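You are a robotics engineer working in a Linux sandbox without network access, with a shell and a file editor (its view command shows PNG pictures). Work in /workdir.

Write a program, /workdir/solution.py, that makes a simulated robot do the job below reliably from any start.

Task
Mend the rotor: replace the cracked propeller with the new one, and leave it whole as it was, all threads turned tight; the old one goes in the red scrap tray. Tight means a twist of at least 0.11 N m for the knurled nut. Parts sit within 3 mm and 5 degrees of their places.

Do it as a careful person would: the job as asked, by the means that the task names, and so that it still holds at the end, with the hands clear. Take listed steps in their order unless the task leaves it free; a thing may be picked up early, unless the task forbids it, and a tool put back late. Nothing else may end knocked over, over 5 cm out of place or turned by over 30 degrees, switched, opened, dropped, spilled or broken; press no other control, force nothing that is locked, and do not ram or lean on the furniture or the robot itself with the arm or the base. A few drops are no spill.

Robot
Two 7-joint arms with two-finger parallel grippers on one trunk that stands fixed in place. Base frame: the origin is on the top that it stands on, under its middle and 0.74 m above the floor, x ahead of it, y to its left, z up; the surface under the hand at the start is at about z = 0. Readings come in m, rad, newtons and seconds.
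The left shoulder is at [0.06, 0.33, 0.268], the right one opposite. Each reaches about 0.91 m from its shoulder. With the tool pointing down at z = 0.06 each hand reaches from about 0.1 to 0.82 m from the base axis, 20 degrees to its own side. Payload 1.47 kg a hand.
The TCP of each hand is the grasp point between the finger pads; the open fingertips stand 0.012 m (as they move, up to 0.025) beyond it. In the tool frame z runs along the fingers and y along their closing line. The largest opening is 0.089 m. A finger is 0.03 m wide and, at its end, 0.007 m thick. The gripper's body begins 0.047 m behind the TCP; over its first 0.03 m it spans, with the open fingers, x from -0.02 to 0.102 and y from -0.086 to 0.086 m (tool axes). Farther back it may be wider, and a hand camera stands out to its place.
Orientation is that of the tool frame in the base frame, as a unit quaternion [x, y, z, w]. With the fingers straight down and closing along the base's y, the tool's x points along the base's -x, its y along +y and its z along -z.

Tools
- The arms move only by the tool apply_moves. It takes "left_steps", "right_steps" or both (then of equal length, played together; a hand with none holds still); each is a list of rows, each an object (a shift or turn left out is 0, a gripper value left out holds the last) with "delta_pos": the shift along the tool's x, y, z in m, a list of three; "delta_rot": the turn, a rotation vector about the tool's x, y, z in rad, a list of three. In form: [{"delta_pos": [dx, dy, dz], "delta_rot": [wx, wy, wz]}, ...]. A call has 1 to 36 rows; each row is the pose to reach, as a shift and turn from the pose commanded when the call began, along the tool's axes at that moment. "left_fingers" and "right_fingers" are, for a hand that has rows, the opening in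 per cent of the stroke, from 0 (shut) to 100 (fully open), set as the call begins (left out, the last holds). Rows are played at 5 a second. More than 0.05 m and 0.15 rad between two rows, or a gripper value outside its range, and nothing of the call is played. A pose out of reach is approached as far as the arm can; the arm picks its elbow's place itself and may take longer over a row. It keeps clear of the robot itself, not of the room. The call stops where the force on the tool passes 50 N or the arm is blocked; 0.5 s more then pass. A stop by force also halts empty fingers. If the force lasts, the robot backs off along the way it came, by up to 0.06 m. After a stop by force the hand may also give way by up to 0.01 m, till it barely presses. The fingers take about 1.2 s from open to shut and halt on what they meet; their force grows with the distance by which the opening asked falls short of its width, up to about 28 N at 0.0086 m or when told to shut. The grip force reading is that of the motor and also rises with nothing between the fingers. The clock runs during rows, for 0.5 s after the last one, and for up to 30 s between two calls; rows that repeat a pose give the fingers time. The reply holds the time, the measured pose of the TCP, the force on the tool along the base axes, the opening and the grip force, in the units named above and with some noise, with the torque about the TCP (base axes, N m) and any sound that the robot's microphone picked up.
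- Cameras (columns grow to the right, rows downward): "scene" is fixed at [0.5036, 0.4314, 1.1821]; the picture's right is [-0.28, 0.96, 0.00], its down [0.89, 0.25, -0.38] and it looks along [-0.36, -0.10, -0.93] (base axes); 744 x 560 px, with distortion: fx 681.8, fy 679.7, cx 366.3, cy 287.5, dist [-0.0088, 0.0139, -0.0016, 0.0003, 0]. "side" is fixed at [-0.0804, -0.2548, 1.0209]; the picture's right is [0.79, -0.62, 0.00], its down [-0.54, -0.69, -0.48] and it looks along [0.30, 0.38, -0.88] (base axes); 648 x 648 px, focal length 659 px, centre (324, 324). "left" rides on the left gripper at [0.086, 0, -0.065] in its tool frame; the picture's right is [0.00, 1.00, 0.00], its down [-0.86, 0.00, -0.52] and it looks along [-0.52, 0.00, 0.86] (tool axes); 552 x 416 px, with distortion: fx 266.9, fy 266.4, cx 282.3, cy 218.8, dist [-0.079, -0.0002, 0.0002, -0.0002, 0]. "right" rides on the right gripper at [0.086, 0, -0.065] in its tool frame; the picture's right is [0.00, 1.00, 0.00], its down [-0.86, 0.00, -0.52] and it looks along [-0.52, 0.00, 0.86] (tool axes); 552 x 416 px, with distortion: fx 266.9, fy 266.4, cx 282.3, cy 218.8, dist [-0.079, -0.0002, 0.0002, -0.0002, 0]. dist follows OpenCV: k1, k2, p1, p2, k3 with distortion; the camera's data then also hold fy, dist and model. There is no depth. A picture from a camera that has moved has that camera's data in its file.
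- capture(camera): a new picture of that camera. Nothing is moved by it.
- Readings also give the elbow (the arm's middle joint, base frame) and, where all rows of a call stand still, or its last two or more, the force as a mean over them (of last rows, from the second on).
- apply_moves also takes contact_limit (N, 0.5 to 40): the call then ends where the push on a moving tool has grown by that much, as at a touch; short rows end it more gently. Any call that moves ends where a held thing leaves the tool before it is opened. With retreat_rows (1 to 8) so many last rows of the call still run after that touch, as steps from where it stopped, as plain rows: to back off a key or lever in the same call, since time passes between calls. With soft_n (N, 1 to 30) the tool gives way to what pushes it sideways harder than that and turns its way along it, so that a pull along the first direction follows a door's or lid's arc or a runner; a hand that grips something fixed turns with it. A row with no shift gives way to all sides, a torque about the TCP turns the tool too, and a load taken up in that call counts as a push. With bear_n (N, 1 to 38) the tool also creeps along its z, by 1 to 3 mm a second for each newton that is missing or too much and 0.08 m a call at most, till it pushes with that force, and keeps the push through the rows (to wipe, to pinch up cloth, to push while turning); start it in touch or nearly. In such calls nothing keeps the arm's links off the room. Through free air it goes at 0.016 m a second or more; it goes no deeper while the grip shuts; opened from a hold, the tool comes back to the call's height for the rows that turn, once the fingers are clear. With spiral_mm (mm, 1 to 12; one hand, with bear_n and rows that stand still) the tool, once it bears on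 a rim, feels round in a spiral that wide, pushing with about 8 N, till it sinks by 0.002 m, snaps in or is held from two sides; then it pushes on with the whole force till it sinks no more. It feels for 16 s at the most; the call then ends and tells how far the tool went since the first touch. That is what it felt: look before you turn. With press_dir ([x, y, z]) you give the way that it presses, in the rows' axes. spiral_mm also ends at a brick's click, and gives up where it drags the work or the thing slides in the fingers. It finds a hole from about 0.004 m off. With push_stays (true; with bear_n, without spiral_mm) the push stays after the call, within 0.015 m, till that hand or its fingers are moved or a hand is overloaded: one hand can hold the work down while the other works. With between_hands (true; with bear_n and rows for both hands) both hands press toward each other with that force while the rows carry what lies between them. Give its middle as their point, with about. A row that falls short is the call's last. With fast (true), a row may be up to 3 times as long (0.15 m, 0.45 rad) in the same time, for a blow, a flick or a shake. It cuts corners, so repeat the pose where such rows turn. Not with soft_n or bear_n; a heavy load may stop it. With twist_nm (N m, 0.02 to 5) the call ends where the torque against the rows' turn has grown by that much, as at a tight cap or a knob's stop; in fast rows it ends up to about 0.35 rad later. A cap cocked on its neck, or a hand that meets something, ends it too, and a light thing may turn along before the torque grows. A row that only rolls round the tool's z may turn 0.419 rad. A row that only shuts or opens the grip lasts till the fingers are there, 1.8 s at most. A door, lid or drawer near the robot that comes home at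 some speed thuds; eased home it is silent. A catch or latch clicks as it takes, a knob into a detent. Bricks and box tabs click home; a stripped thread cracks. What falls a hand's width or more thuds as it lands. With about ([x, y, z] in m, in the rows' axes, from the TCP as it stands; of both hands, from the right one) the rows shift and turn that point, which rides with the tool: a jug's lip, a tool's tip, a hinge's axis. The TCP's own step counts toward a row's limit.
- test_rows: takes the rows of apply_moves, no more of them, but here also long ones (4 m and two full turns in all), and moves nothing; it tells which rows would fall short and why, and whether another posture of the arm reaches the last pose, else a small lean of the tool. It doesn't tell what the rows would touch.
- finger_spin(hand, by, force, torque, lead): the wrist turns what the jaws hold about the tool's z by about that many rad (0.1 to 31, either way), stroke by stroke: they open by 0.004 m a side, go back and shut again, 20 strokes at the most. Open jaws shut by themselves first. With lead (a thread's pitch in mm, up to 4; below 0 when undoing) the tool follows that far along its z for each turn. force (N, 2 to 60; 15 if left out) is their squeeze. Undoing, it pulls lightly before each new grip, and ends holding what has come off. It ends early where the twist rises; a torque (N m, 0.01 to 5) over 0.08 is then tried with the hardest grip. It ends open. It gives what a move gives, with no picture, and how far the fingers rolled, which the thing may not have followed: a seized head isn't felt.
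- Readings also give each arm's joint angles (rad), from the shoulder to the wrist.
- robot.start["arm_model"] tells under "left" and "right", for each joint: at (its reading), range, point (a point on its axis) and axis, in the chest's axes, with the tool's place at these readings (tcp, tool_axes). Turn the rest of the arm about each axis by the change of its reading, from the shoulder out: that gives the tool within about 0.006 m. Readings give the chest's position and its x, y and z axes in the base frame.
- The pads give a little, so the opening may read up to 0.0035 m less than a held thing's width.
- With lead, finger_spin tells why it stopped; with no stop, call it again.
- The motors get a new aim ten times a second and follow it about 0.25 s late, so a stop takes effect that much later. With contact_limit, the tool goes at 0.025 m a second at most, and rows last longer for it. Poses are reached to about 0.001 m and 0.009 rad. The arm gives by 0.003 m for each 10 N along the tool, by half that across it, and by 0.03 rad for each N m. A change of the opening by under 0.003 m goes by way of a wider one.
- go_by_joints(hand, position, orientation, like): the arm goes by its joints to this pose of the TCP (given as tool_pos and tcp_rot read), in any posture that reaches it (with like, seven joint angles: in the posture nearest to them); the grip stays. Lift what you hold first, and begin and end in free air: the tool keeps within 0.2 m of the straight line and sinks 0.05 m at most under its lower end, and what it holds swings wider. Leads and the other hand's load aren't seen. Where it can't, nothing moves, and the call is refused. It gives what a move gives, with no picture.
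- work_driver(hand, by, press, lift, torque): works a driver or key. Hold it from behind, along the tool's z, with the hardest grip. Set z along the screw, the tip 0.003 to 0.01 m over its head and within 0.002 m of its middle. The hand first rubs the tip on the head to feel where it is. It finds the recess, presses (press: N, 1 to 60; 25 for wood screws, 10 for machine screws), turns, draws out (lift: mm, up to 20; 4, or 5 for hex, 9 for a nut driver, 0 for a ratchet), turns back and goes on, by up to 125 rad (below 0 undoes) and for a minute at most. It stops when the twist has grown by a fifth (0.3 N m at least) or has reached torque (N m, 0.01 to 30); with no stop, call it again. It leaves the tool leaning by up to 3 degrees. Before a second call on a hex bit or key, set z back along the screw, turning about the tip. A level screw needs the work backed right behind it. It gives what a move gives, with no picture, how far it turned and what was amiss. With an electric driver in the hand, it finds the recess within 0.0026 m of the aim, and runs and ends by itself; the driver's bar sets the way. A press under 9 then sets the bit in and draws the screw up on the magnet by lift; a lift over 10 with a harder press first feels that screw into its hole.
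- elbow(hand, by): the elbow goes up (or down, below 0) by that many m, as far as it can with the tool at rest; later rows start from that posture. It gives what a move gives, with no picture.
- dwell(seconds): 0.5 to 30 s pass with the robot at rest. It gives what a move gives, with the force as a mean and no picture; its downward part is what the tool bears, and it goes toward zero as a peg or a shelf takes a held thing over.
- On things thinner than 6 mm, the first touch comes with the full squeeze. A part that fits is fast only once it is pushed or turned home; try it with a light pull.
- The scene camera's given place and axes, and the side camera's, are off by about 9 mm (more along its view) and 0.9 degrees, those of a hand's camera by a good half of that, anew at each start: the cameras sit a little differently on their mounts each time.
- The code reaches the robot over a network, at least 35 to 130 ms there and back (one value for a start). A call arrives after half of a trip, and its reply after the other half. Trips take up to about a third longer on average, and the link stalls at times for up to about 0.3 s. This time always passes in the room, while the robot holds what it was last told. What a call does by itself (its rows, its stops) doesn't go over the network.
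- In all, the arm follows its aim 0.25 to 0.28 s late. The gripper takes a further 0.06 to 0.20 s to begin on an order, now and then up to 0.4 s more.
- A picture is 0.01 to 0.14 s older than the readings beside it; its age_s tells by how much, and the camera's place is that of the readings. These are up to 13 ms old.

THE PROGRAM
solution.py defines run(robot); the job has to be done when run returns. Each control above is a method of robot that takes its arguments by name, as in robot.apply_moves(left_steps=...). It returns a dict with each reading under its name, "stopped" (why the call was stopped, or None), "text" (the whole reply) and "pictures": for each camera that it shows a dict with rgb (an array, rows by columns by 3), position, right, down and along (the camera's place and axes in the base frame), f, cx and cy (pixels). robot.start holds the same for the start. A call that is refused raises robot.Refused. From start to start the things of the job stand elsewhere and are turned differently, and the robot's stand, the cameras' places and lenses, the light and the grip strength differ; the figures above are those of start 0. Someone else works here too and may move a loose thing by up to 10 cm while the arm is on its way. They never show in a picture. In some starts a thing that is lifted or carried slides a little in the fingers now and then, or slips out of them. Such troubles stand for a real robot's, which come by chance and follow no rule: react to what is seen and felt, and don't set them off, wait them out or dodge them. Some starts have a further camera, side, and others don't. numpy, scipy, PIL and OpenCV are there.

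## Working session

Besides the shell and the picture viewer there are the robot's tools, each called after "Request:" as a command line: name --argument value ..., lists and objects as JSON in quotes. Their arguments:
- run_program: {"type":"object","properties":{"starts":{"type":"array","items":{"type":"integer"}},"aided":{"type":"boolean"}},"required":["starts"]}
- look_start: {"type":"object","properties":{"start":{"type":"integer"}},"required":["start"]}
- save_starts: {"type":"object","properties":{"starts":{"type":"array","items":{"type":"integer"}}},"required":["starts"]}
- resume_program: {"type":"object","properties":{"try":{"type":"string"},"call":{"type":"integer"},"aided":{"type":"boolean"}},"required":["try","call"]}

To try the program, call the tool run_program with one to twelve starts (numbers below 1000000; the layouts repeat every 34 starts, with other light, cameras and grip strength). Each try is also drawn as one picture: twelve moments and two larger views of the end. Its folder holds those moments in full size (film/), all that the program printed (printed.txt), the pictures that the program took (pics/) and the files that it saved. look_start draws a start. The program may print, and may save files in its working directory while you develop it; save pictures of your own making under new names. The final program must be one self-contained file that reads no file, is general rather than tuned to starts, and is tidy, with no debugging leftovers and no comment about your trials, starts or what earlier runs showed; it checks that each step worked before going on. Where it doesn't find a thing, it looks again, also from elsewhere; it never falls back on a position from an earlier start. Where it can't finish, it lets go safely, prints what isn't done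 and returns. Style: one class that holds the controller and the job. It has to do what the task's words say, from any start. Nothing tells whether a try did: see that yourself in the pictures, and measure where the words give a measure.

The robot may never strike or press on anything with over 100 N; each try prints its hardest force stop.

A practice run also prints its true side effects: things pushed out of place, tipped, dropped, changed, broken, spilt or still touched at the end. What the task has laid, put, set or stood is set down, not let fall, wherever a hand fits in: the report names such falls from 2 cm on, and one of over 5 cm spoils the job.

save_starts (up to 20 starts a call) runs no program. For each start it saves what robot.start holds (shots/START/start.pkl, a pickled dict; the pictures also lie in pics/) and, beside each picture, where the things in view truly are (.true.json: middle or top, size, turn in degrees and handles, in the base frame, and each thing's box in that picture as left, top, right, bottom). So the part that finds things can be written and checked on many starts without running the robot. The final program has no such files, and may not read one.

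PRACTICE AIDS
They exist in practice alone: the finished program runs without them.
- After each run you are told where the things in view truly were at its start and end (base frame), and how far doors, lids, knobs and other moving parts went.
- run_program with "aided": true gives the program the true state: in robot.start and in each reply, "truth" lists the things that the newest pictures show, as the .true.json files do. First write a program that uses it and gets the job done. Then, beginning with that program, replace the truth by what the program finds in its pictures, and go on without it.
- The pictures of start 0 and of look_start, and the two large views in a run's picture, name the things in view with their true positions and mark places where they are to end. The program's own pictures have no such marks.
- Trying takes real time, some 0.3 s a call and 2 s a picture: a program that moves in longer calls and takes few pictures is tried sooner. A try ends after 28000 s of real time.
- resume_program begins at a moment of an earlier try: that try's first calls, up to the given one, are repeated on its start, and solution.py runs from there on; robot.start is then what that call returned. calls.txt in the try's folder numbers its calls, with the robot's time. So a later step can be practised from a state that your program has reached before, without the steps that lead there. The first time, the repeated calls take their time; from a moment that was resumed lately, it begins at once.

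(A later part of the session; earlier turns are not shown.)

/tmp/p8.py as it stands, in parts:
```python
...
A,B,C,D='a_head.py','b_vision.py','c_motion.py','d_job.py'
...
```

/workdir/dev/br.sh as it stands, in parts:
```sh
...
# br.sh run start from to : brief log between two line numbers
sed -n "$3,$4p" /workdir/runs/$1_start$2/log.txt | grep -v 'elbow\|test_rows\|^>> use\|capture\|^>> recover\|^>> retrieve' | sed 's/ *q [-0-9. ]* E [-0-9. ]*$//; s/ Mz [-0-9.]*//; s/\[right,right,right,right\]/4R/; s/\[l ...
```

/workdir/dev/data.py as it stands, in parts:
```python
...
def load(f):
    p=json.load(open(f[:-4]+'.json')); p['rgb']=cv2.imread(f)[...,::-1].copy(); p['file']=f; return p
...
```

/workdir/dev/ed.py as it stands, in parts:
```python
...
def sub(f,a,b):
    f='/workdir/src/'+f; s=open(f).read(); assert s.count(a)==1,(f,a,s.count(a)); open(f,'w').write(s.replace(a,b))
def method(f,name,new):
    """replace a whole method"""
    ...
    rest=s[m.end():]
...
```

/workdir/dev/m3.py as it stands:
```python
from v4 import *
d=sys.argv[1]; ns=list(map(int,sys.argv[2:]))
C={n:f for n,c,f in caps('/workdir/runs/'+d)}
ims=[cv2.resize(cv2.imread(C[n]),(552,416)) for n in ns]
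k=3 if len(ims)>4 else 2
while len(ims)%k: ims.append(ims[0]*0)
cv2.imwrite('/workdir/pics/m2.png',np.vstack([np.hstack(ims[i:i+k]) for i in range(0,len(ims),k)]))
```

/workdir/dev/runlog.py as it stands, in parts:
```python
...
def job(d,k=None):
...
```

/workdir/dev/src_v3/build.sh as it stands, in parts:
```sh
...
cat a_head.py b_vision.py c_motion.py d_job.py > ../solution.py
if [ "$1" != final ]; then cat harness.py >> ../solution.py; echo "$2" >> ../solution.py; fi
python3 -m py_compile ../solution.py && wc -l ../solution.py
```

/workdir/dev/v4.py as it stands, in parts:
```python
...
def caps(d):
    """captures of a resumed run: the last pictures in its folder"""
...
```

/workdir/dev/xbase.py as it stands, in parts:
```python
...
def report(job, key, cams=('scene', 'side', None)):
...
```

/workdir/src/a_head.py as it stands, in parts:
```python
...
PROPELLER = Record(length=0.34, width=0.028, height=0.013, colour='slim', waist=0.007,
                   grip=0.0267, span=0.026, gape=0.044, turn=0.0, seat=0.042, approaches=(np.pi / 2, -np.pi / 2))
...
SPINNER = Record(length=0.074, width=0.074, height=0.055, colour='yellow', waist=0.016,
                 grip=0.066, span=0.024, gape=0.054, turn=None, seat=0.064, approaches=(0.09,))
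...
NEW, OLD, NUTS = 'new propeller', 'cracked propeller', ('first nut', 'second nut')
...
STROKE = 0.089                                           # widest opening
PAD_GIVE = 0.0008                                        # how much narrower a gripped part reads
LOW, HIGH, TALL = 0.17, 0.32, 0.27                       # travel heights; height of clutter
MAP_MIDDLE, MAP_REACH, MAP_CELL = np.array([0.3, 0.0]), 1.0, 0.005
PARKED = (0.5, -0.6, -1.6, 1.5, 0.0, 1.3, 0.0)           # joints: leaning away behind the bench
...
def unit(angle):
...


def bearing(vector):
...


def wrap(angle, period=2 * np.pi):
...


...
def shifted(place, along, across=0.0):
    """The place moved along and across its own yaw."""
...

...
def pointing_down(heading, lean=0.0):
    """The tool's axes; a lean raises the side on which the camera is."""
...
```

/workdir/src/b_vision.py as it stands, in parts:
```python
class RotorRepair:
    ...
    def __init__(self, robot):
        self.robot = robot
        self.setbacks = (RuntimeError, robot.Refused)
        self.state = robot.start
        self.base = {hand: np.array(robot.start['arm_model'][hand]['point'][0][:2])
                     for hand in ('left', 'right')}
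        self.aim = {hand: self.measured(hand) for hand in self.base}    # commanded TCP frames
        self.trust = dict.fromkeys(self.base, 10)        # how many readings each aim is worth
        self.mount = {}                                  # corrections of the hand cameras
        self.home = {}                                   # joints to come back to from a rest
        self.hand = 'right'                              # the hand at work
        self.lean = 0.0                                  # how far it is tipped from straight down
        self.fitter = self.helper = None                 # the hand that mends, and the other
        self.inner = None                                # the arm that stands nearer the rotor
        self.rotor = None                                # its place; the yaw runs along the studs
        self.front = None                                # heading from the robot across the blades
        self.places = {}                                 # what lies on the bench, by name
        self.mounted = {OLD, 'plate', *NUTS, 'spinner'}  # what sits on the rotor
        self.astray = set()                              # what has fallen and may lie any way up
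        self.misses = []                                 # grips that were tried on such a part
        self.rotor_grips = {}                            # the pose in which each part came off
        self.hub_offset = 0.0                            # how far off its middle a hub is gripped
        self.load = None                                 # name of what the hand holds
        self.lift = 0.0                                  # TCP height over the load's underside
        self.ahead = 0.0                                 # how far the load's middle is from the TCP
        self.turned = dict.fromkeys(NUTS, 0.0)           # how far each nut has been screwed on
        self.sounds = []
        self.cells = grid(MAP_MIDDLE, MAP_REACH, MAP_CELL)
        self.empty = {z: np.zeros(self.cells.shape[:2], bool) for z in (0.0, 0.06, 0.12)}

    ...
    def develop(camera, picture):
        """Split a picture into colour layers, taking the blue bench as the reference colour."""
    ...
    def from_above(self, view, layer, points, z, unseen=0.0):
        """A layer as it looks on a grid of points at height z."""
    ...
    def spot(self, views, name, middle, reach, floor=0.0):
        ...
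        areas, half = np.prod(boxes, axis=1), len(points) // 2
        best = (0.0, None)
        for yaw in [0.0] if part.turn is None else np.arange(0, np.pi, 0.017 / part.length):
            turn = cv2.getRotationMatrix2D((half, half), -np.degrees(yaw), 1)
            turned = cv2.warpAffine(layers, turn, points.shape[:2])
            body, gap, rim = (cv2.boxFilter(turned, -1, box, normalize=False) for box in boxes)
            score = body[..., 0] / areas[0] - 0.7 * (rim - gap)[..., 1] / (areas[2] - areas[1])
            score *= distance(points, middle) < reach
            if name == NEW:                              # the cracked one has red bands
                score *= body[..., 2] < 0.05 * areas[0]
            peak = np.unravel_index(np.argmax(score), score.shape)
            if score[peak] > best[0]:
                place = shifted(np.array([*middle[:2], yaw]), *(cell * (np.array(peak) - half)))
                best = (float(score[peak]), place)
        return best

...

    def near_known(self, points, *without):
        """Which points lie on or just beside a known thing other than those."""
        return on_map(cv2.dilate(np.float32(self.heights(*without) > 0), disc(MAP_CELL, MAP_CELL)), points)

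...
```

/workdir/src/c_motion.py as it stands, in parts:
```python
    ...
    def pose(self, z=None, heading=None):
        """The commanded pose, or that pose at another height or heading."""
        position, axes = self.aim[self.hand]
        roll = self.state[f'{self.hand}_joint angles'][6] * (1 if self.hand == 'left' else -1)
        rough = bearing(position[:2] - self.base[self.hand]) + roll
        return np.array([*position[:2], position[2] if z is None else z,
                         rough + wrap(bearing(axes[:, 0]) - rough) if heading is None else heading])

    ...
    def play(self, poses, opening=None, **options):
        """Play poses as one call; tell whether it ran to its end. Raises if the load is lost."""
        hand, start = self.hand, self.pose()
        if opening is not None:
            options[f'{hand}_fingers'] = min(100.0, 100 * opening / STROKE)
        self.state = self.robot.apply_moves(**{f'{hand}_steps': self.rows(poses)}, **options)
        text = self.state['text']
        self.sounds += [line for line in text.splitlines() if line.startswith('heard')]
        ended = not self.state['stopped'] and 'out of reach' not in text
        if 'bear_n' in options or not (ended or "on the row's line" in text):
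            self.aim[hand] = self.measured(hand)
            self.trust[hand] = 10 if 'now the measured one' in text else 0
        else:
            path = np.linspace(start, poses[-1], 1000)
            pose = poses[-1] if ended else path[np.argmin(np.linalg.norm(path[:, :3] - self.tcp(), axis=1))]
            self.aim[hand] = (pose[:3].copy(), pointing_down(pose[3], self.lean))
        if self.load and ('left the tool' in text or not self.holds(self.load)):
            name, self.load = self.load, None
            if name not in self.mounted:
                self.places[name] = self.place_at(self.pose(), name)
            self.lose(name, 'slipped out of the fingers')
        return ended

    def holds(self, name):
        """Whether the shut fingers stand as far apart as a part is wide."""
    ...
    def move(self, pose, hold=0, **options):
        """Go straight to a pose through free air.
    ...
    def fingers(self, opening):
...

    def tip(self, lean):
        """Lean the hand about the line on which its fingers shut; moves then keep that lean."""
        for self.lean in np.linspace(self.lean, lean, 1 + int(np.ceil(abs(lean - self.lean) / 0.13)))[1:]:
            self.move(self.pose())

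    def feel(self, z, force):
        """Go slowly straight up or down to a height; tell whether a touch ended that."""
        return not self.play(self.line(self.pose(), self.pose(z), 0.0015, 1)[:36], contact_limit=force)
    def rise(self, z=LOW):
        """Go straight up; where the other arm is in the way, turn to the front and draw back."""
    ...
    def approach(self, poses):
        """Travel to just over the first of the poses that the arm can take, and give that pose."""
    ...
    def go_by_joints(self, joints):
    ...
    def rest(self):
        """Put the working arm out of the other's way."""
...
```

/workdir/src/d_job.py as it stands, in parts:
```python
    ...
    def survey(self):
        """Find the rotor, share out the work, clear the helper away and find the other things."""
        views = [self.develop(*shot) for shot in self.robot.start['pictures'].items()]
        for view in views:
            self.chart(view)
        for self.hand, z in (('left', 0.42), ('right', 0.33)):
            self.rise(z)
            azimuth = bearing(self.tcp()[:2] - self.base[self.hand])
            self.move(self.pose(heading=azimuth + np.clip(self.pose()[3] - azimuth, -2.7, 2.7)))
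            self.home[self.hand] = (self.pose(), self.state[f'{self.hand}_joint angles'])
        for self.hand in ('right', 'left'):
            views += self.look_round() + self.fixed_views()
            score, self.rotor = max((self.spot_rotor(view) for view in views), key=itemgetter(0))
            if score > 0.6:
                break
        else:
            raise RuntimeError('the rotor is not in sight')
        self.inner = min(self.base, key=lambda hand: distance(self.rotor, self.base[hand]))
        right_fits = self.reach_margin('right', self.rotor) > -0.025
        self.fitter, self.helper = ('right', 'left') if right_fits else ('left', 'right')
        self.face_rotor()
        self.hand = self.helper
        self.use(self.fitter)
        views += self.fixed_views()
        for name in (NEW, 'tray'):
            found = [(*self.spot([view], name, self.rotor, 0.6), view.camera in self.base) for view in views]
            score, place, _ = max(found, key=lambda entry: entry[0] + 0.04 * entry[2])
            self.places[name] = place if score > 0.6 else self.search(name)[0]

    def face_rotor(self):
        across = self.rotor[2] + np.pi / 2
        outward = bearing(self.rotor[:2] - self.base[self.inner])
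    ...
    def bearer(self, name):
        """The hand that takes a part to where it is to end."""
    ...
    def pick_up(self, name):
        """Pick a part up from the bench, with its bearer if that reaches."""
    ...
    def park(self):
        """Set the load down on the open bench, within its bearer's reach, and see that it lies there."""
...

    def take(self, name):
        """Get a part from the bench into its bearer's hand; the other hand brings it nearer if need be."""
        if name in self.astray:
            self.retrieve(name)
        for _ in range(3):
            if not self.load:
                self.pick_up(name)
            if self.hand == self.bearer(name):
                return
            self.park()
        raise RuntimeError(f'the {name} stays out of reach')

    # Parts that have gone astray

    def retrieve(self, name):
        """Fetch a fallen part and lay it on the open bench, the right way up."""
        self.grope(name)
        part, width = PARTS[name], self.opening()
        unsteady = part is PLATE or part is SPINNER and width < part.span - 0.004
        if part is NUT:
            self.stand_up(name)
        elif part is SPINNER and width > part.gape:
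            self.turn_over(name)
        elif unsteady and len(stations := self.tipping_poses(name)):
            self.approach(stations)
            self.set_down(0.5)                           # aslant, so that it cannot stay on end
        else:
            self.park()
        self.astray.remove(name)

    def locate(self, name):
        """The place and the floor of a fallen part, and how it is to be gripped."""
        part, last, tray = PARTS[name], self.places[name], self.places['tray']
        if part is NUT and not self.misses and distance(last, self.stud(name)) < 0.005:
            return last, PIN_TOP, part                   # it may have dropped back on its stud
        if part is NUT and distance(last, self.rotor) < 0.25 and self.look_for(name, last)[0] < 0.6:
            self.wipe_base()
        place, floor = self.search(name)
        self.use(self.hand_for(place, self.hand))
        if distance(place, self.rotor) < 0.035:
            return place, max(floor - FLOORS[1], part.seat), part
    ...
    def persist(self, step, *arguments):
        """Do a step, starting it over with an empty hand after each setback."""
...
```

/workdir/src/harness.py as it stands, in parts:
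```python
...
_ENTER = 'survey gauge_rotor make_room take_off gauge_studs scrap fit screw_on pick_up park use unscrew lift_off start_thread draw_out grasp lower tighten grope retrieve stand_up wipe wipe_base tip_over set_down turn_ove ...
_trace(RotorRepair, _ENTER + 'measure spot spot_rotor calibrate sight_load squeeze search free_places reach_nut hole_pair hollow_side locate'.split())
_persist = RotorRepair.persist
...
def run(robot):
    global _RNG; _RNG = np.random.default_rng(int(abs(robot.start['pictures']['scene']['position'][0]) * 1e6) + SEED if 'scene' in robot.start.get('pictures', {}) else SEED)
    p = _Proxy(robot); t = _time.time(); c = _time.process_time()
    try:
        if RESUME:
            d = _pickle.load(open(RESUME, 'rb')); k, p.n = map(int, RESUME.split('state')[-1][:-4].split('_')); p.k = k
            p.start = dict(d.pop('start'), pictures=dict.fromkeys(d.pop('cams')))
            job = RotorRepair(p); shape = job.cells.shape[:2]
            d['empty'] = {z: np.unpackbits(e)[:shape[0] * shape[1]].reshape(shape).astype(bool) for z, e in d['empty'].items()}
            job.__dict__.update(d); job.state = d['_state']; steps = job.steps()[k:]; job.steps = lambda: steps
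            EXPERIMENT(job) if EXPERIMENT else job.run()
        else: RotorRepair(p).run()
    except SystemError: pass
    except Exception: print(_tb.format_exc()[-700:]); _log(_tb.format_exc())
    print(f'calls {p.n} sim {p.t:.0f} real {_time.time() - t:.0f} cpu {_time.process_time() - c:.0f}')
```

```bash
cd /workdir; f=runs/060_start120/log.txt; grep -n 'T .*spinner\|hollow_side\|^>> \(turn_over\|tip_over\|grasp\|set_down\|park\|pick_up\)\|!!\|locate spinner\|f.: 0.0\|touch' $f | sed 's/\(T \).*\(spinner [^;]*\);.*/\1\2/; s/\[right,right,right,right\]/4R/; s/\[left,left,left,left\]/4L/; s/ *q [-0-9. ]* E [-0-9. ]*$//; s/ Mz [-0-9.]*//' | cut -c1-150 | awk '{k=$0; sub(/^[0-9]*:/,"",k); if(k!=p) print; p=k}' | sed -n 22,170p
```

```text
157:   T spinner [0.298, 0.122, 0.028] 128.0 0
165:>> grasp spinner 0.0000
166:#784 t=1406 R n=5 {'f': 0.0} [0.2958, 0.122, 0.0665] psi -30.0 F [0.5, -0.4, 0.4] op 0.0241
175:   T spinner [0.422, 0.073, 0.036] 95.0 91
211:   = hollow_side 4R [0.4167 0.071  0.    ] -> None
212:   = locate spinner -> [[0.4167 0.071  0.    ],0.0000,yellow]
221:#837 t=1486 R n=4 {'cl': 5} [0.4018, 0.07, 0.0824] psi -179.9 F [-0.2, 0.3, 0.0] op 0.0539 ['row 4: touch']
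222:>> grasp spinner -0.0120
223:#838 t=1488 R n=5 {'f': 0.0} [0.4042, 0.0726, 0.0949] psi -179.9 F [-2.1, -2.8, 18.5] op 0.0227
225:!! grope: RuntimeError the spinner slipped out of the fingers
237:   T spinner [0.424, 0.074, 0.036] 87.0 93
267:   = hollow_side 4R [0.4073 0.0749 0.    ] -> [-0.9343  0.3564]
268:   = locate spinner -> [[ 0.4073  0.0749 -0.3644],0.0150,]
277:>> grasp spinner 0.0030
278:#889 t=1565 R n=5 {'f': 0.0} [0.3917, 0.0797, 0.0552] psi 159.3 F [-0.1, -0.9, -0.1] op 0.047
280:>> park
287:>> set_down
290:#898 t=1588 R n=33 {'cl': 3} [0.3001, 0.12, 0.0549] psi -0.2 F [0.0, 0.1, 0.4] op 0.047 ['row 9: touch']
294:>> pick_up spinner
299:   T spinner [0.263, 0.136, 0.025] -101.0 133
312:#915 t=1609 R n=2 {'cl': 5} [0.2542, 0.1451, 0.0823] psi -0.2 F [-1.2, 0.2, -0.1] op 0.0537 ['row 2: touch']
313:!! pick_up: RuntimeError the spinner is hemmed in
322:   T spinner [0.262, 0.141, 0.024] -100.0 132
351:   = hollow_side 4R [0.2696 0.1504 0.    ] -> [0.8105 0.5857]
352:   = locate spinner -> [[ 0.2696  0.1504 -2.5159],0.0000,]
360:>> grasp spinner -0.0120
361:#960 t=1678 R n=5 {'f': 0.0} [0.2758, 0.1549, 0.0409] psi -143.9 F [0.6, -0.1, 0.8] op 0.0726
363:>> turn_over spinner
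368:>> set_down
371:#968 t=1700 R n=33 {'cl': 3} [0.3197, 0.0197, 0.0406] psi 99.4 F [-0.6, 0.0, 0.4] op 0.0726 ['row 19: touch']
375:>> tip_over spinner 1.7319 [0.32   0.02   0.045  1.7319]
386:>> grasp spinner 0.0000
387:#983 t=1719 R n=5 {'f': 0.0} [0.32, 0.0206, 0.0403] psi 99.3 F [-0.8, -0.8, 3.5] op 0.0726
395:>> set_down 1.0500
407:#1001 t=1740 R n=33 {'cl': 3} [0.3205, 0.0192, 0.0249] psi 98.8 F [-0.2, -0.3, 0.4] op 0.0726 ['row 22: touch']
421:>> pick_up spinner
426:   T spinner [0.318, 0.031, 0.028] -119.0 0
434:>> grasp spinner 0.0000
435:#1024 t=1768 R n=5 {'f': 0.0} [0.3178, 0.0303, 0.0662] psi 98.9 F [-0.2, -1.0, 0.9] op 0.0239
443:   T spinner [0.383, -0.02, 0.028] -78.0 0
478:   = hollow_side 4R [ 0.3782 -0.0186  0.    ] -> None
479:   = locate spinner -> [[ 0.3782 -0.0186  0.    ],0.0000,yellow]
487:>> grasp spinner -0.0120
488:#1074 t=1839 R n=5 {'f': 0.0} [0.3786, -0.0188, 0.0625] psi -90.0 F [0.2, 1.3, 3.3] op 0.0237
490:>> park
496:>> set_down
499:#1082 t=1859 R n=33 {'cl': 3} [0.301, 0.1205, 0.0627] psi -0.2 F [0.4, 0.3, 1.1] op 0.0237 ['row 20: touch']
503:>> pick_up spinner
508:   T spinner [0.302, 0.12, 0.028] 12.0 0
516:>> grasp spinner 0.0000
517:#1095 t=1878 R n=5 {'f': 0.0} [0.3003, 0.121, 0.066] psi -0.2 F [0.2, 0.8, 0.3] op 0.0237
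524:   T spinner [0.307, 0.057, 0.028] -31.0 0
560:   = hollow_side 4R [0.3034 0.0555 0.    ] -> None
561:   = locate spinner -> [[0.3034 0.0555 0.    ],0.0000,yellow]
567:>> grasp spinner -0.0120
568:#1143 t=1949 R n=5 {'f': 0.0} [0.3039, 0.0555, 0.0628] psi -90.0 F [0.2, 0.5, 2.2] op 0.0234
570:>> park
575:>> set_down
578:#1150 t=1968 R n=33 {'cl': 3} [0.3004, 0.1196, 0.0625] psi -0.1 F [0.7, -0.2, 0.1] op 0.0234 ['row 20: touch']
582:>> pick_up spinner
587:   T spinner [0.299, 0.12, 0.028] 59.0 0
595:>> grasp spinner 0.0000
596:#1163 t=1987 R n=5 {'f': 0.0} [0.2969, 0.1207, 0.0656] psi -0.2 F [0.1, -0.8, 0.5] op 0.0237
604:   T spinner [0.419, 0.049, 0.024] 105.0 132
638:   = hollow_side 4R [0.4077 0.056  0.    ] -> [-0.9197  0.3927]
639:   = locate spinner -> [[ 0.4077  0.056  -0.4036],0.0000,]
650:>> grasp spinner -0.0120
651:#1215 t=2064 R n=5 {'f': 0.0} [0.3942, 0.0621, 0.0416] psi 156.9 F [0.9, 0.3, 0.3] op 0.0737
653:>> turn_over spinner
662:>> set_down
665:#1227 t=2092 R n=33 {'cl': 3} [0.3194, 0.02, 0.0417] psi -80.5 F [0.4, 0.1, 0.7] op 0.0737 ['row 20: touch']
672:>> tip_over spinner 1.7319 [0.32   0.02   0.045  1.7319]
683:>> grasp spinner 0.0000
684:#1245 t=2119 R n=5 {'f': 0.0} [0.3198, 0.0203, 0.0392] psi 99.2 F [0.0, -0.3, -0.2] op 0.0735
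692:>> set_down 1.0500
704:#1263 t=2140 R n=33 {'cl': 3} [0.3205, 0.0194, 0.0218] psi 99.2 F [0.4, 0.0, 0.4] op 0.0735 ['row 23: touch']
718:>> pick_up spinner
723:   T spinner [0.321, 0.131, 0.025] 176.0 133
725:!! pick_up: RuntimeError the spinner does not show where it was
758:   = hollow_side 4R [0.325 0.145 0.   ] -> [0.5631 0.8264]
759:   = locate spinner -> [[ 0.325   0.145  -2.1689],0.0000,]
770:>> grasp spinner -0.0120
771:#1324 t=2224 R n=5 {'f': 0.0} [0.3244, 0.1446, 0.0415] psi 56.1 F [1.1, 0.0, 0.7] op 0.0742
773:>> turn_over spinner
779:>> set_down
782:#1333 t=2247 R n=33 {'cl': 3} [0.3198, 0.0198, 0.0412] psi -80.8 F [-0.1, 0.8, 1.0] op 0.0742 ['row 20: touch']
789:>> tip_over spinner 1.7319 [0.32   0.02   0.045  1.7319]
800:>> grasp spinner 0.0000
801:#1351 t=2273 R n=5 {'f': 0.0} [0.3193, 0.0203, 0.0404] psi 99.0 F [0.2, -0.2, 0.6] op 0.0745
809:>> set_down 1.0500
821:#1369 t=2294 R n=33 {'cl': 3} [0.3203, 0.0201, 0.0315] psi 99.6 F [0.2, -1.0, 0.7] op 0.0734 ['row 18: touch']
835:>> pick_up spinner
840:   T spinner [0.324, 0.002, 0.028] -38.0 0
849:>> grasp spinner 0.0000
850:#1392 t=2322 R n=5 {'f': 0.0} [0.3224, 0.0018, 0.0652] psi 99.3 F [0.1, 0.1, 0.3] op 0.0239
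858:   T spinner [0.373, 0.02, 0.025] -73.0 133
895:   = hollow_side 4R [0.3592 0.0208 0.    ] -> [-0.9475  0.3198]
896:   = locate spinner -> [[ 0.3592  0.0208 -0.3255],0.0000,]
907:>> grasp spinner -0.0120
908:#1446 t=2401 R n=5 {'f': 0.0} [0.3588, 0.0206, 0.0412] psi 161.2 F [-0.5, -0.1, -0.1] op 0.076
910:>> turn_over spinner
918:>> set_down
921:#1457 t=2430 R n=33 {'cl': 3} [0.3206, 0.0201, 0.0412] psi -80.8 F [-0.2, 0.8, 0.3] op 0.076 ['row 20: touch']
928:>> tip_over spinner 1.7319 [0.32   0.02   0.045  1.7319]
939:>> grasp spinner 0.0000
940:#1475 t=2458 R n=5 {'f': 0.0} [0.32, 0.0212, 0.039] psi 99.0 F [-1.4, -0.5, 0.4] op 0.0755
948:>> set_down 1.0500
960:#1493 t=2480 R n=33 {'cl': 3} [0.3201, 0.0206, 0.0318] psi 99.4 F [0.4, 0.6, 0.4] op 0.0755 ['row 16: touch']
974:>> pick_up spinner
979:   T spinner [0.321, 0.011, 0.028] -29.0 0
987:>> grasp spinner 0.0000
988:#1516 t=2507 R n=5 {'f': 0.0} [0.32, 0.0111, 0.0656] psi 99.2 F [0.8, -0.3, 0.8] op 0.0235
996:#1523 t=2520 R n=25 {'cl': 4} [0.1956, 0.2516, 0.1352] psi 5.6 F [0.5, -1.1, 0.2] op 0.0235 ['row 22: touch']
```

```bash
cd /workdir; for f in runs/*/log.txt; do grep -o '\(new\|cracked\) propeller \[[^]]*\] [-0-9.]* \(1[0-9][0-9]\|[6-9][0-9]\);' $f | sort -u | head -2 | sed "s|^|$f |"; done | head -20; echo drops; grep -h 'propeller slipped' runs/05[2589]*/log.txt | wc -l; echo natural; for r in 052 055; do grep -h 'slipped' runs/${r}_*/printed.txt; done | sort | uniq -c; awk 'length>110{print FILENAME":"FNR": "length}' src/[a-d]_*.py
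```

```text
runs/042_start24/log.txt cracked propeller [0.271, 0.221, 0.011] -165.0 161;
runs/052_start16/log.txt cracked propeller [0.226, 0.175, 0.01] -49.0 177;
runs/053_start16/log.txt cracked propeller [0.164, 0.08, 0.007] -16.0 180;
runs/053_start16/log.txt cracked propeller [0.172, 0.689, 0.15] -173.0 180;
runs/058_start121/log.txt cracked propeller [0.16, 0.087, 0.007] 158.0 180;
runs/058_start121/log.txt cracked propeller [0.161, 0.087, 0.007] 158.0 180;
runs/058_start123/log.txt cracked propeller [0.171, 0.712, 0.149] -3.0 180;
runs/058_start123/log.txt cracked propeller [0.174, 0.709, 0.036] 31.0 170;
runs/059_start112/log.txt new propeller [0.163, 0.053, 0.007] -75.0 180;
runs/059_start112/log.txt new propeller [0.164, 0.053, 0.007] -75.0 180;
runs/059_start115/log.txt cracked propeller [0.16, 0.561, 0.007] -89.0 180;
runs/059_start115/log.txt cracked propeller [0.161, 0.561, 0.007] -90.0 180;
runs/059_start123/log.txt cracked propeller [0.245, 0.692, 0.033] 14.0 169;
drops
17
natural
      1 Trying again: the cracked propeller slipped out of the fingers.
      2 Trying again: the first nut slipped out of the fingers.
      2 Trying again: the new propeller slipped out of the fingers.
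      1 Trying again: the plate slipped out of the fingers.
      1 Trying again: the spinner slipped out of the fingers.
src/a_head.py:20: 113
src/b_vision.py:141: 111
src/b_vision.py:144: 115
src/b_vision.py:160: 119
src/b_vision.py:209: 112
src/c_motion.py:19: 113
src/c_motion.py:34: 117
src/c_motion.py:117: 121
src/c_motion.py:166: 116
src/c_motion.py:240: 114
src/c_motion.py:266: 117
src/c_motion.py:279: 111
src/d_job.py:115: 120
src/d_job.py:119: 119
src/d_job.py:134: 128
src/d_job.py:135: 118
src/d_job.py:299: 113
src/d_job.py:301: 113
src/d_job.py:325: 119
src/d_job.py:327: 111
src/d_job.py:351: 114
src/d_job.py:375: 114
src/d_job.py:440: 115
src/d_job.py:465: 120
src/d_job.py:521: 114
src/d_job.py:639: 113
src/d_job.py:649: 121
```

```bash
cd /workdir; f=runs/059_start112/log.txt; n=$(grep -n 'INJECT new' $f | cut -d: -f1); sed -n "$n,+95p" $f | grep 'capture\|T \|locate\|>> \|measure\|sight' | cut -c1-130; ls runs/059_start112/state*
```

```text
runs/059_start112/state01_23.pkl
runs/059_start112/state02_47.pkl
runs/059_start112/state03_47.pkl
runs/059_start112/state04_314.pkl
runs/059_start112/state05_335.pkl
runs/059_start112/state06_452.pkl
runs/059_start112/state07_549.pkl
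runs/059_start112/state08_569.pkl
runs/059_start112/state09_589.pkl
runs/059_start112/state10_652.pkl
runs/059_start112/state11_732.pkl
runs/059_start112/state12_759.pkl
runs/059_start112/state13_907.pkl
runs/059_start112/state14_1031.pkl
runs/059_start112/state15_1043.pkl
runs/059_start112/state16_1057.pkl
runs/059_start112/state17_1138.pklsed: -e expression #1, char 1: unknown command: ','
```

```bash
cd /workdir; f=runs/059_start112/log.txt; n=$(grep -n '>> fit new' $f | head -1 | cut -d: -f1); sed -n "$n,+125p" $f | grep 'capture\|T \|locate\|>> \|measure\|sight\|!!' | cut -c1-130
```

```text
>> fit new propeller
>> pick_up new propeller
>> use right
#666 capture right
   = measure right new propeller [0.2049 0.1949 2.95  ] -> [0.2228 0.2053 2.9279]
#668 capture right
   = measure right new propeller [0.2228 0.2053 2.9279] -> [0.2228 0.2055 2.93  ]
>> grasp new propeller 0.0000
#673 capture right
   T new propeller [0.223, 0.205, 0.007] -12.0 0;
   = measure right new propeller [ 0.2225  0.2053 -0.2107] 0.0004 0.0200 -> [ 0.223  0.206 -0.217]
   = sight_load -> [ 0.0005 -0.0003]
>> draw_out [0.2228 0.2055 2.93  ]
!! pick_up: RuntimeError the new propeller slipped out of the fingers
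>> fit new propeller
>> retrieve new propeller
>> grope new propeller
#682 capture right
   T new propeller [0.208, 0.161, 0.008] -25.0 178;
#685 capture right
#688 capture right
#691 capture right
>> use right
   = locate new propeller -> [[0.2144 0.1596 2.7   ],0.0000]
>> grasp new propeller -0.0120
>> park
>> set_down
>> lower 0.0000
>> pick_up new propeller
>> use right
#714 capture right
   T new propeller [0.163, 0.053, 0.007] -75.0 180; clamp plate [0.341, 0.1, 0.004] -31.0 0;
   = measure right new propeller [ 0.1599  0.0599 -1.3073] -> [ 0.1626  0.0537 -1.3008]
#716 capture right
   = measure right new propeller [ 0.1626  0.0537 -1.3008] -> [ 0.1628  0.0545 -1.3055]
>> grasp new propeller 0.0000
#721 capture right
   T new propeller [0.164, 0.053, 0.007] -75.0 180;
   = measure right new propeller [ 0.163   0.0545 -1.3054] 0.0003 0.0200 -> [ 0.164   0.0541 -1.3106]
   = sight_load -> [ 0.0025 -0.0003]
>> draw_out [ 0.1628  0.0545 -1.3055]
#728 capture right
   T new propeller [0.244, 0.306, 0.095] 90.0 180;
   = measure right new propeller [0.2447 0.3015 1.5717] 0.0887 0.0200 -> [0.2444 0.3072 1.5773]
   = sight_load -> [ 0.0033 -0.0004]
>> fit plate
>> pick_up plate
>> use right
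#741 capture right
   T new propeller [0.245, 0.3, 0.049] 90.0 180;
   = measure right plate [ 0.34    0.1007 -0.5238] -> [ 0.3405  0.1009 -0.5364]
```

```bash
cd /workdir/dev; python3 m3.py 059_start112 666 668 682 714 716 741; f=../runs/059_start112/log.txt; n=$(grep -n '>> draw_out' $f | sed -n 2p | cut -d: -f1); grep -n -A5 '>> draw_out \[0.2228' $f | cut -c1-260
```

```text
781:>> draw_out [0.2228 0.2055 2.93  ]
782-#674 t=1127 R n=5  [0.2197, 0.2036, 0.1715] psi -12.1 F [-0.3, 0.0, 0.1] Mz 0.0 op 0.0 ['row 5: the held thing left the tool; c=m'] q 0.77 0.40 0.59 1.76 E 0.15 -0.20 0.52
783-!! pick_up: RuntimeError the new propeller slipped out of the fingers
784->> fit new propeller
785->> retrieve new propeller
786->> grope new propeller
```

View /workdir/pics/m2.png

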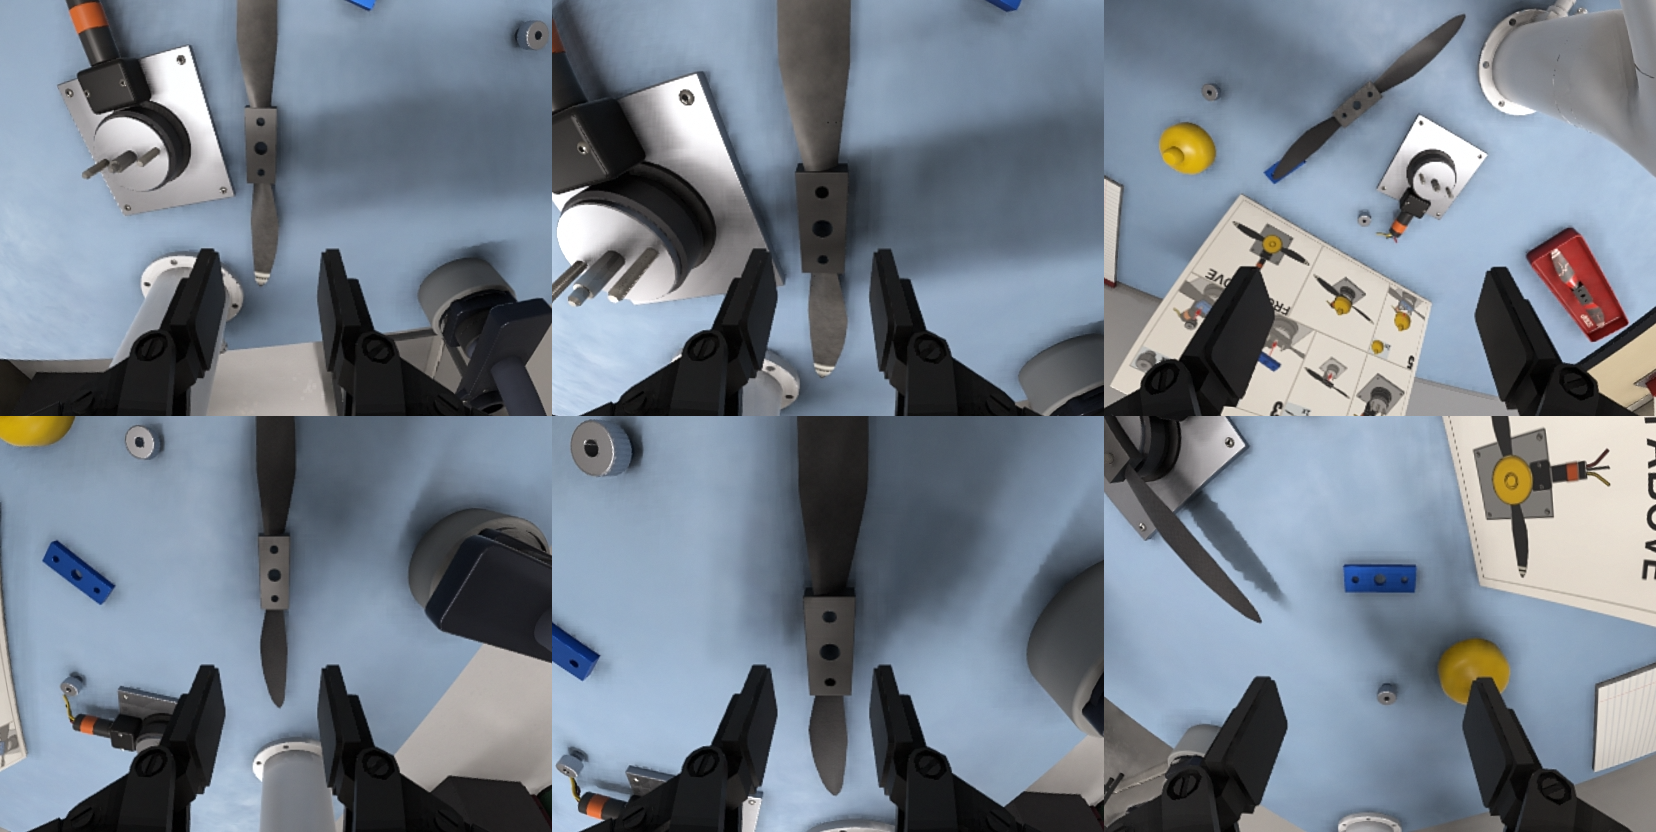

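```bash
cd /workdir/dev; cat > m8.py <<'E'
from v4 import *
def stripe(j,view,place):
    back=place+[0,0,np.pi*((view.position[:2]-place[:2])@S.unit(place[2])>0)]
    pts=np.array([[S.shifted(back,a,b)[:2] for b in np.arange(-4,5)*0.001] for a in np.arange(0.1,0.18,0.001)])
    light,solid=(j.from_above(view,l,pts,S.PROPELLER.waist) for l in('light','solid'))
    return float(((light-np.median(light[:30]))*(solid>0.8))[35:].max())
res=[]
for D in sorted(glob.glob('/workdir/runs/0[45][0-9]_start*')):
    try: C={n:(c,f) for n,c,f in caps(D)}; j=job(D,2)
    except Exception as e: continue
    L=open(D+'/log.txt').read().split('\n'); inn=False; tilt={}; k=0; out=[]
    for l in L:
        if l.startswith('>> pick_up'): inn='propeller' in l; k=0; out=[]
        if l.startswith('>> grasp') and inn:
            inn=False
            if out: res.append((D.split('/')[-1],name,tilt.get(name),out))
        for m in re.finditer(r'(\w+ propeller) \[[^]]*\] \S+ (\d+);',l): tilt[m.group(1)]=int(m.group(2))
        m=re.match(r'#(\d+) capture',l)
        if m: last=int(m.group(1))
        m=re.match(r'   = measure (\w+) (\w+ propeller) .*-> \[(.*)\]',l)
        if m and inn and last in C:
            name=m.group(2); v=j.develop(C[last][0],load(C[last][1])); out.append((last,round(stripe(j,v,np.array(m.group(3).split(),float)),2)))
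up=[r for r in res if not r[2] or r[2]<90]; dn=[r for r in res if r[2] and r[2]>90]
print(len(up),len(dn))
for r in dn: print(r)
for i in(0,-1):
    print('lowest',i)
    for r in sorted(up,key=lambda r:r[3][i][1])[:8]: print(r)
E
python3 m8.py
```

```text
166 4
('058_start121', 'cracked propeller', 180, [(362, 0.44), (364, 0.05)])
('058_start123', 'cracked propeller', 180, [(512, 0.1), (514, 0.16)])
('059_start112', 'new propeller', 180, [(714, 0.13), (716, 0.11)])
('059_start115', 'cracked propeller', 180, [(699, 0.0), (701, 0.09)])
lowest 0
('040_start17', 'cracked propeller', 0, [(286, 0.0), (304, 0.86), (308, 0.0)])
('052_start49', 'cracked propeller', 0, [(348, 0.44), (352, 0.64), (364, 0.45)])
('055_start103', 'cracked propeller', 0, [(283, 0.49), (301, 0.7)])
('059_start115', 'cracked propeller', 0, [(504, 0.52), (522, 0.67)])
('040_start13', 'cracked propeller', 0, [(283, 0.54), (301, 0.75), (305, 0.0)])
('040_start21', 'cracked propeller', 0, [(322, 0.54), (340, 0.69), (344, 0.0)])
('055_start100', 'cracked propeller', 0, [(281, 0.56), (299, 0.69)])
('059_start118', 'cracked propeller', 0, [(442, 0.56), (460, 0.24)])
lowest -1
('040_start11', 'cracked propeller', 0, [(291, 0.63), (309, 0.37), (313, 0.0)])
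('040_start11', 'new propeller', 0, [(347, 0.86), (349, 0.88), (353, 0.0)])
('040_start12', 'new propeller', 0, [(332, 0.99), (334, 0.98), (338, 0.0)])
('040_start13', 'cracked propeller', 0, [(283, 0.54), (301, 0.75), (305, 0.0)])
('040_start13', 'new propeller', 0, [(338, 0.72), (340, 0.43), (345, 0.0)])
('040_start14', 'cracked propeller', 0, [(286, 0.7), (304, 0.87), (308, 0.0)])
('040_start17', 'cracked propeller', 0, [(286, 0.0), (304, 0.86), (308, 0.0)])
('040_start17', 'new propeller', 0, [(347, 0.91), (349, 0.81), (354, 0.0)])
```

```bash
cd /workdir/dev; cat >> m8.py <<'E'
N=[r for r in up if r[1].startswith('new') and len(r[3])>1]
print('NEW',len(N))
for i in(0,1): print(i,sorted((r[3][i][1],r[0][:3]+r[0][9:],r[3][i][0]) for r in N)[:10])
print('max',sorted((max(r[3][0][1],r[3][1][1]),r[0][:3]+r[0][9:]) for r in N)[:10])
E
python3 m8.py | tail -4
```

```text
NEW 100
0 [(0.65, '059118', 603), (0.67, '04021', 377), (0.69, '059115', 735), (0.7, '055103', 371), (0.72, '04013', 338), (0.75, '04026', 380), (0.76, '059120', 421), (0.76, '059121', 507), (0.77, '058121', 404), (0.78, '055102', 397)]
1 [(0.38, '059118', 605), (0.43, '04013', 340), (0.43, '04026', 382), (0.43, '059115', 737), (0.5, '04232', 370), (0.51, '05232', 369), (0.58, '059117', 564), (0.75, '055106', 347), (0.77, '058117', 512), (0.78, '04249', 419)]
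max [(0.65, '059118'), (0.69, '059115'), (0.72, '04013'), (0.75, '04026'), (0.78, '055103'), (0.79, '04232'), (0.79, '05232'), (0.79, '059121'), (0.8, '04230'), (0.8, '058121')]
```

```bash
cd /workdir; python3 - <<'E'
import sys; sys.path.insert(0,'dev')
from ed import *
sub('b_vision.py',"""        self.lean = 0.0                                  # how far it is tipped from straight down
""","""        self.lean = dict.fromkeys(self.base, 0.0)        # how far each is tipped from straight down
""")
sub('b_vision.py',"""        self.sounds = []
""","""        self.stripes = []                                # how clearly each look showed the new one's top
        self.sounds = []
""")
sub('b_vision.py',"""    def near_known(self""","""    def stripe(self, view, place):
        \"\"\"How much lighter than its blade a propeller's far tip is; only the upper face has stripes.\"\"\"
        way = -np.sign((view.position - place)[:2] @ unit(place[2]))
        points = np.array([[shifted(place, way * along, across)[:2] for across in np.linspace(-0.004, 0.004, 9)]
                           for along in np.linspace(0.1, 0.18, 81)])
        light, solid = (self.from_above(view, layer, points, PROPELLER.waist) for layer in ('light', 'solid'))
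        return ((light - np.median(light[:30])) * (solid > 0.8))[35:].max()

    def near_known(self""")
sub('c_motion.py',"""rough + wrap(bearing(axes[:, 0]) - rough) if heading is None else heading])""",
 """rough + wrap(bearing(axes[:, 1]) + np.pi / 2 - rough) if heading is None else heading])""")
method('c_motion.py','rows','''
    def frame(self, pose):
        return pose[:3].copy(), pointing_down(pose[3], self.lean[self.hand])

    def rows(self, poses):
        origin, axes = self.aim[self.hand]
        return [{'delta_pos': (axes.T @ (position - origin)).tolist(),
                 'delta_rot': Rotation.from_matrix(axes.T @ turned).as_rotvec().tolist()}
                for position, turned in map(self.frame, poses)]
''')
sub('c_motion.py',"(pose[:3].copy(), pointing_down(pose[3], self.lean))","self.frame(pose)")
method('c_motion.py','tip','''
    def tip(self, lean):
        """Lean the hand about the line on which its fingers shut; moves then keep that lean."""
        first = self.lean[self.hand]
        for self.lean[self.hand] in np.linspace(first, lean, 1 + int(np.ceil(abs(lean - first) / 0.13)))[1:]:
            self.move(self.pose())
''')
sub('d_job.py',"""        self.places[name] = place
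        return place

    def gauge_rotor""","""        if name == NEW:
            self.stripes.append(self.stripe(view, place))
        self.places[name] = place
        return place

    def gauge_rotor""")
method('d_job.py','take','''
    def take(self, name):
        """Get a part from the bench into its bearer's hand; the other hand helps if need be."""
        if name in self.astray:
            self.retrieve(name)
        for _ in range(6):
            if not self.load:
                self.pick_up(name)
            if self.hand != self.bearer(name):
                self.park()
            elif name == NEW and np.mean(self.stripes[-2:]) < 0.38:
                self.flip(name)
            else:
                return
        raise RuntimeError(f'the {name} stays out of reach or upside down')

    def flip(self, name):
        """Turn the gripped propeller over: the hands lie level and face each other, and it changes hands."""
        giver, taker = self.fitter, self.helper
        across = np.sign(self.base[taker][1])
        meeting, step = np.array([*MEETING, across * np.pi / 2]), np.array([0, across, 0, 0])
        beside = np.copysign(FINGER + 0.004, self.hub_offset)
        grip = meeting + (2 * self.lift - PROPELLER.height - 0.002) * step + [0, 0, beside, -across * np.pi]
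        self.approach([meeting])
        self.tip(np.pi / 2)
        self.hand, self.load = taker, None
        try:
            self.go_by_joints(self.home[taker][1])
            self.fingers(SPINNER.gape)
            self.approach([grip + 0.16 * step])
            self.tip(np.pi / 2)
            self.move(self.pose() - 0.16 * step, hold=2, contact_limit=5)
            self.fingers(0)
        finally:
            holder, self.hand = (taker, giver) if self.holds(name) else (giver, taker)
            self.fingers(SPINNER.gape)
            self.move(self.pose() + (0.12 if self.hand == taker else -0.12) * step)
            self.rest()
            self.hand, self.load = holder, name
        self.tip(0.0)
''')
sub('a_head.py',"""PAD_GIVE =""","""FINGER = 0.03                                            # width of a finger
PAD_GIVE =""")
sub('a_head.py',"""MAP_MIDDLE, MAP_REACH""","""MEETING = (0.4, 0.0, 0.46)                               # where the hands pass a propeller
MAP_MIDDLE, MAP_REACH""")
sub('harness.py',"turn_over","turn_over flip")
sub('harness.py',"hollow_side locate","hollow_side locate stripe")
sub('harness.py',"job.__dict__.update(d);","d.pop('lean'); job.__dict__.update(d);")
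E
cat > dev/x_flip.py <<'E'
TRIES=3
def EXPERIMENT(job):
    job.take(NEW); job.flip(NEW); print(job.hand, job.load); job.park(); report(job,'new',('scene',None))
    job.persist(job.fit,NEW); job.rise(); report(job,'new',('scene',None)); print(np.round(job.stripes,2))
E
dev/exp.sh 059 120 10 dev/x_flip.py
```

```text
state10_380.pkl
```

Request:
resume_program --try "059_start120" --call 380 --aided true

```text
start 120: the program ran to its end; ended at 825 s after 97 calls; force stops 0; side effects: rotor new is still touched; picture: runs/061_start120/film.png
truly, at the start (base frame, m): new propeller middle [0.254, -0.045, 0.007], turned -175.0 degrees; spinner middle [0.195, 0.25, 0.091], turned -90.0 degrees; cracked propeller middle [0.195, 0.25, 0.049], turned -90.0 degrees; red scrap tray top [0.276, 0.665, 0.004], turned -72.0 degrees; rotor leaflet middle [0.52, 0.219, 0.133], turned -85.0 degrees; scrap tray middle [0.276, 0.665, 0.015], turned -72.0 degrees
truly, at the end (base frame, m): new propeller middle [0.401, 0.022, 0.462], turned -112.0 degrees; clamp plate middle [0.38, 0.059, 0.004], turned 90.0 degrees; knurled nut middle [0.201, 0.02, 0.01], turned -109.0 degrees; knurled nut middle [0.262, 0.041, 0.01], turned -17.0 degrees; spinner middle [0.302, 0.12, 0.028], turned -144.0 degrees; cracked propeller middle [0.279, 0.668, 0.011], turned -72.0 degrees; red scrap tray top [0.276, 0.665, 0.004], turned -72.0 degrees
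run
    EXPERIMENT(job) if EXPERIMENT else job.run()
    ~~~~~~~~~~^^^^^
  File "solution.py", line 1659, in EXPERIMENT
    job.take(NEW); job.flip(NEW); print(job.hand, job.load); job.park(); report(job,'new',('scene',None))
                   ~~~~~~~~^^^^^
  File "solution.py", line 1587, in wrapped
    try: r = fn(self, *a, **k)
             ~~^^^^^^^^^^^^^^^
  File "solution.py", line 1070, in flip
    self.move(self.pose() + (0.12 if self.hand == taker else -0.12) * step)
    ~~~~~~~~~^^^^^^^^^^^^^^^^^^^^^^^^^^^^^^^^^^^^^^^^^^^^^^^^^^^^^^^^^^^^^^
  File "solution.py", line 646, in move
    raise RuntimeError('the arm was stopped on its way')
RuntimeError: the arm was stopped on its way

calls 477 sim 825 real 160 cpu 6
```

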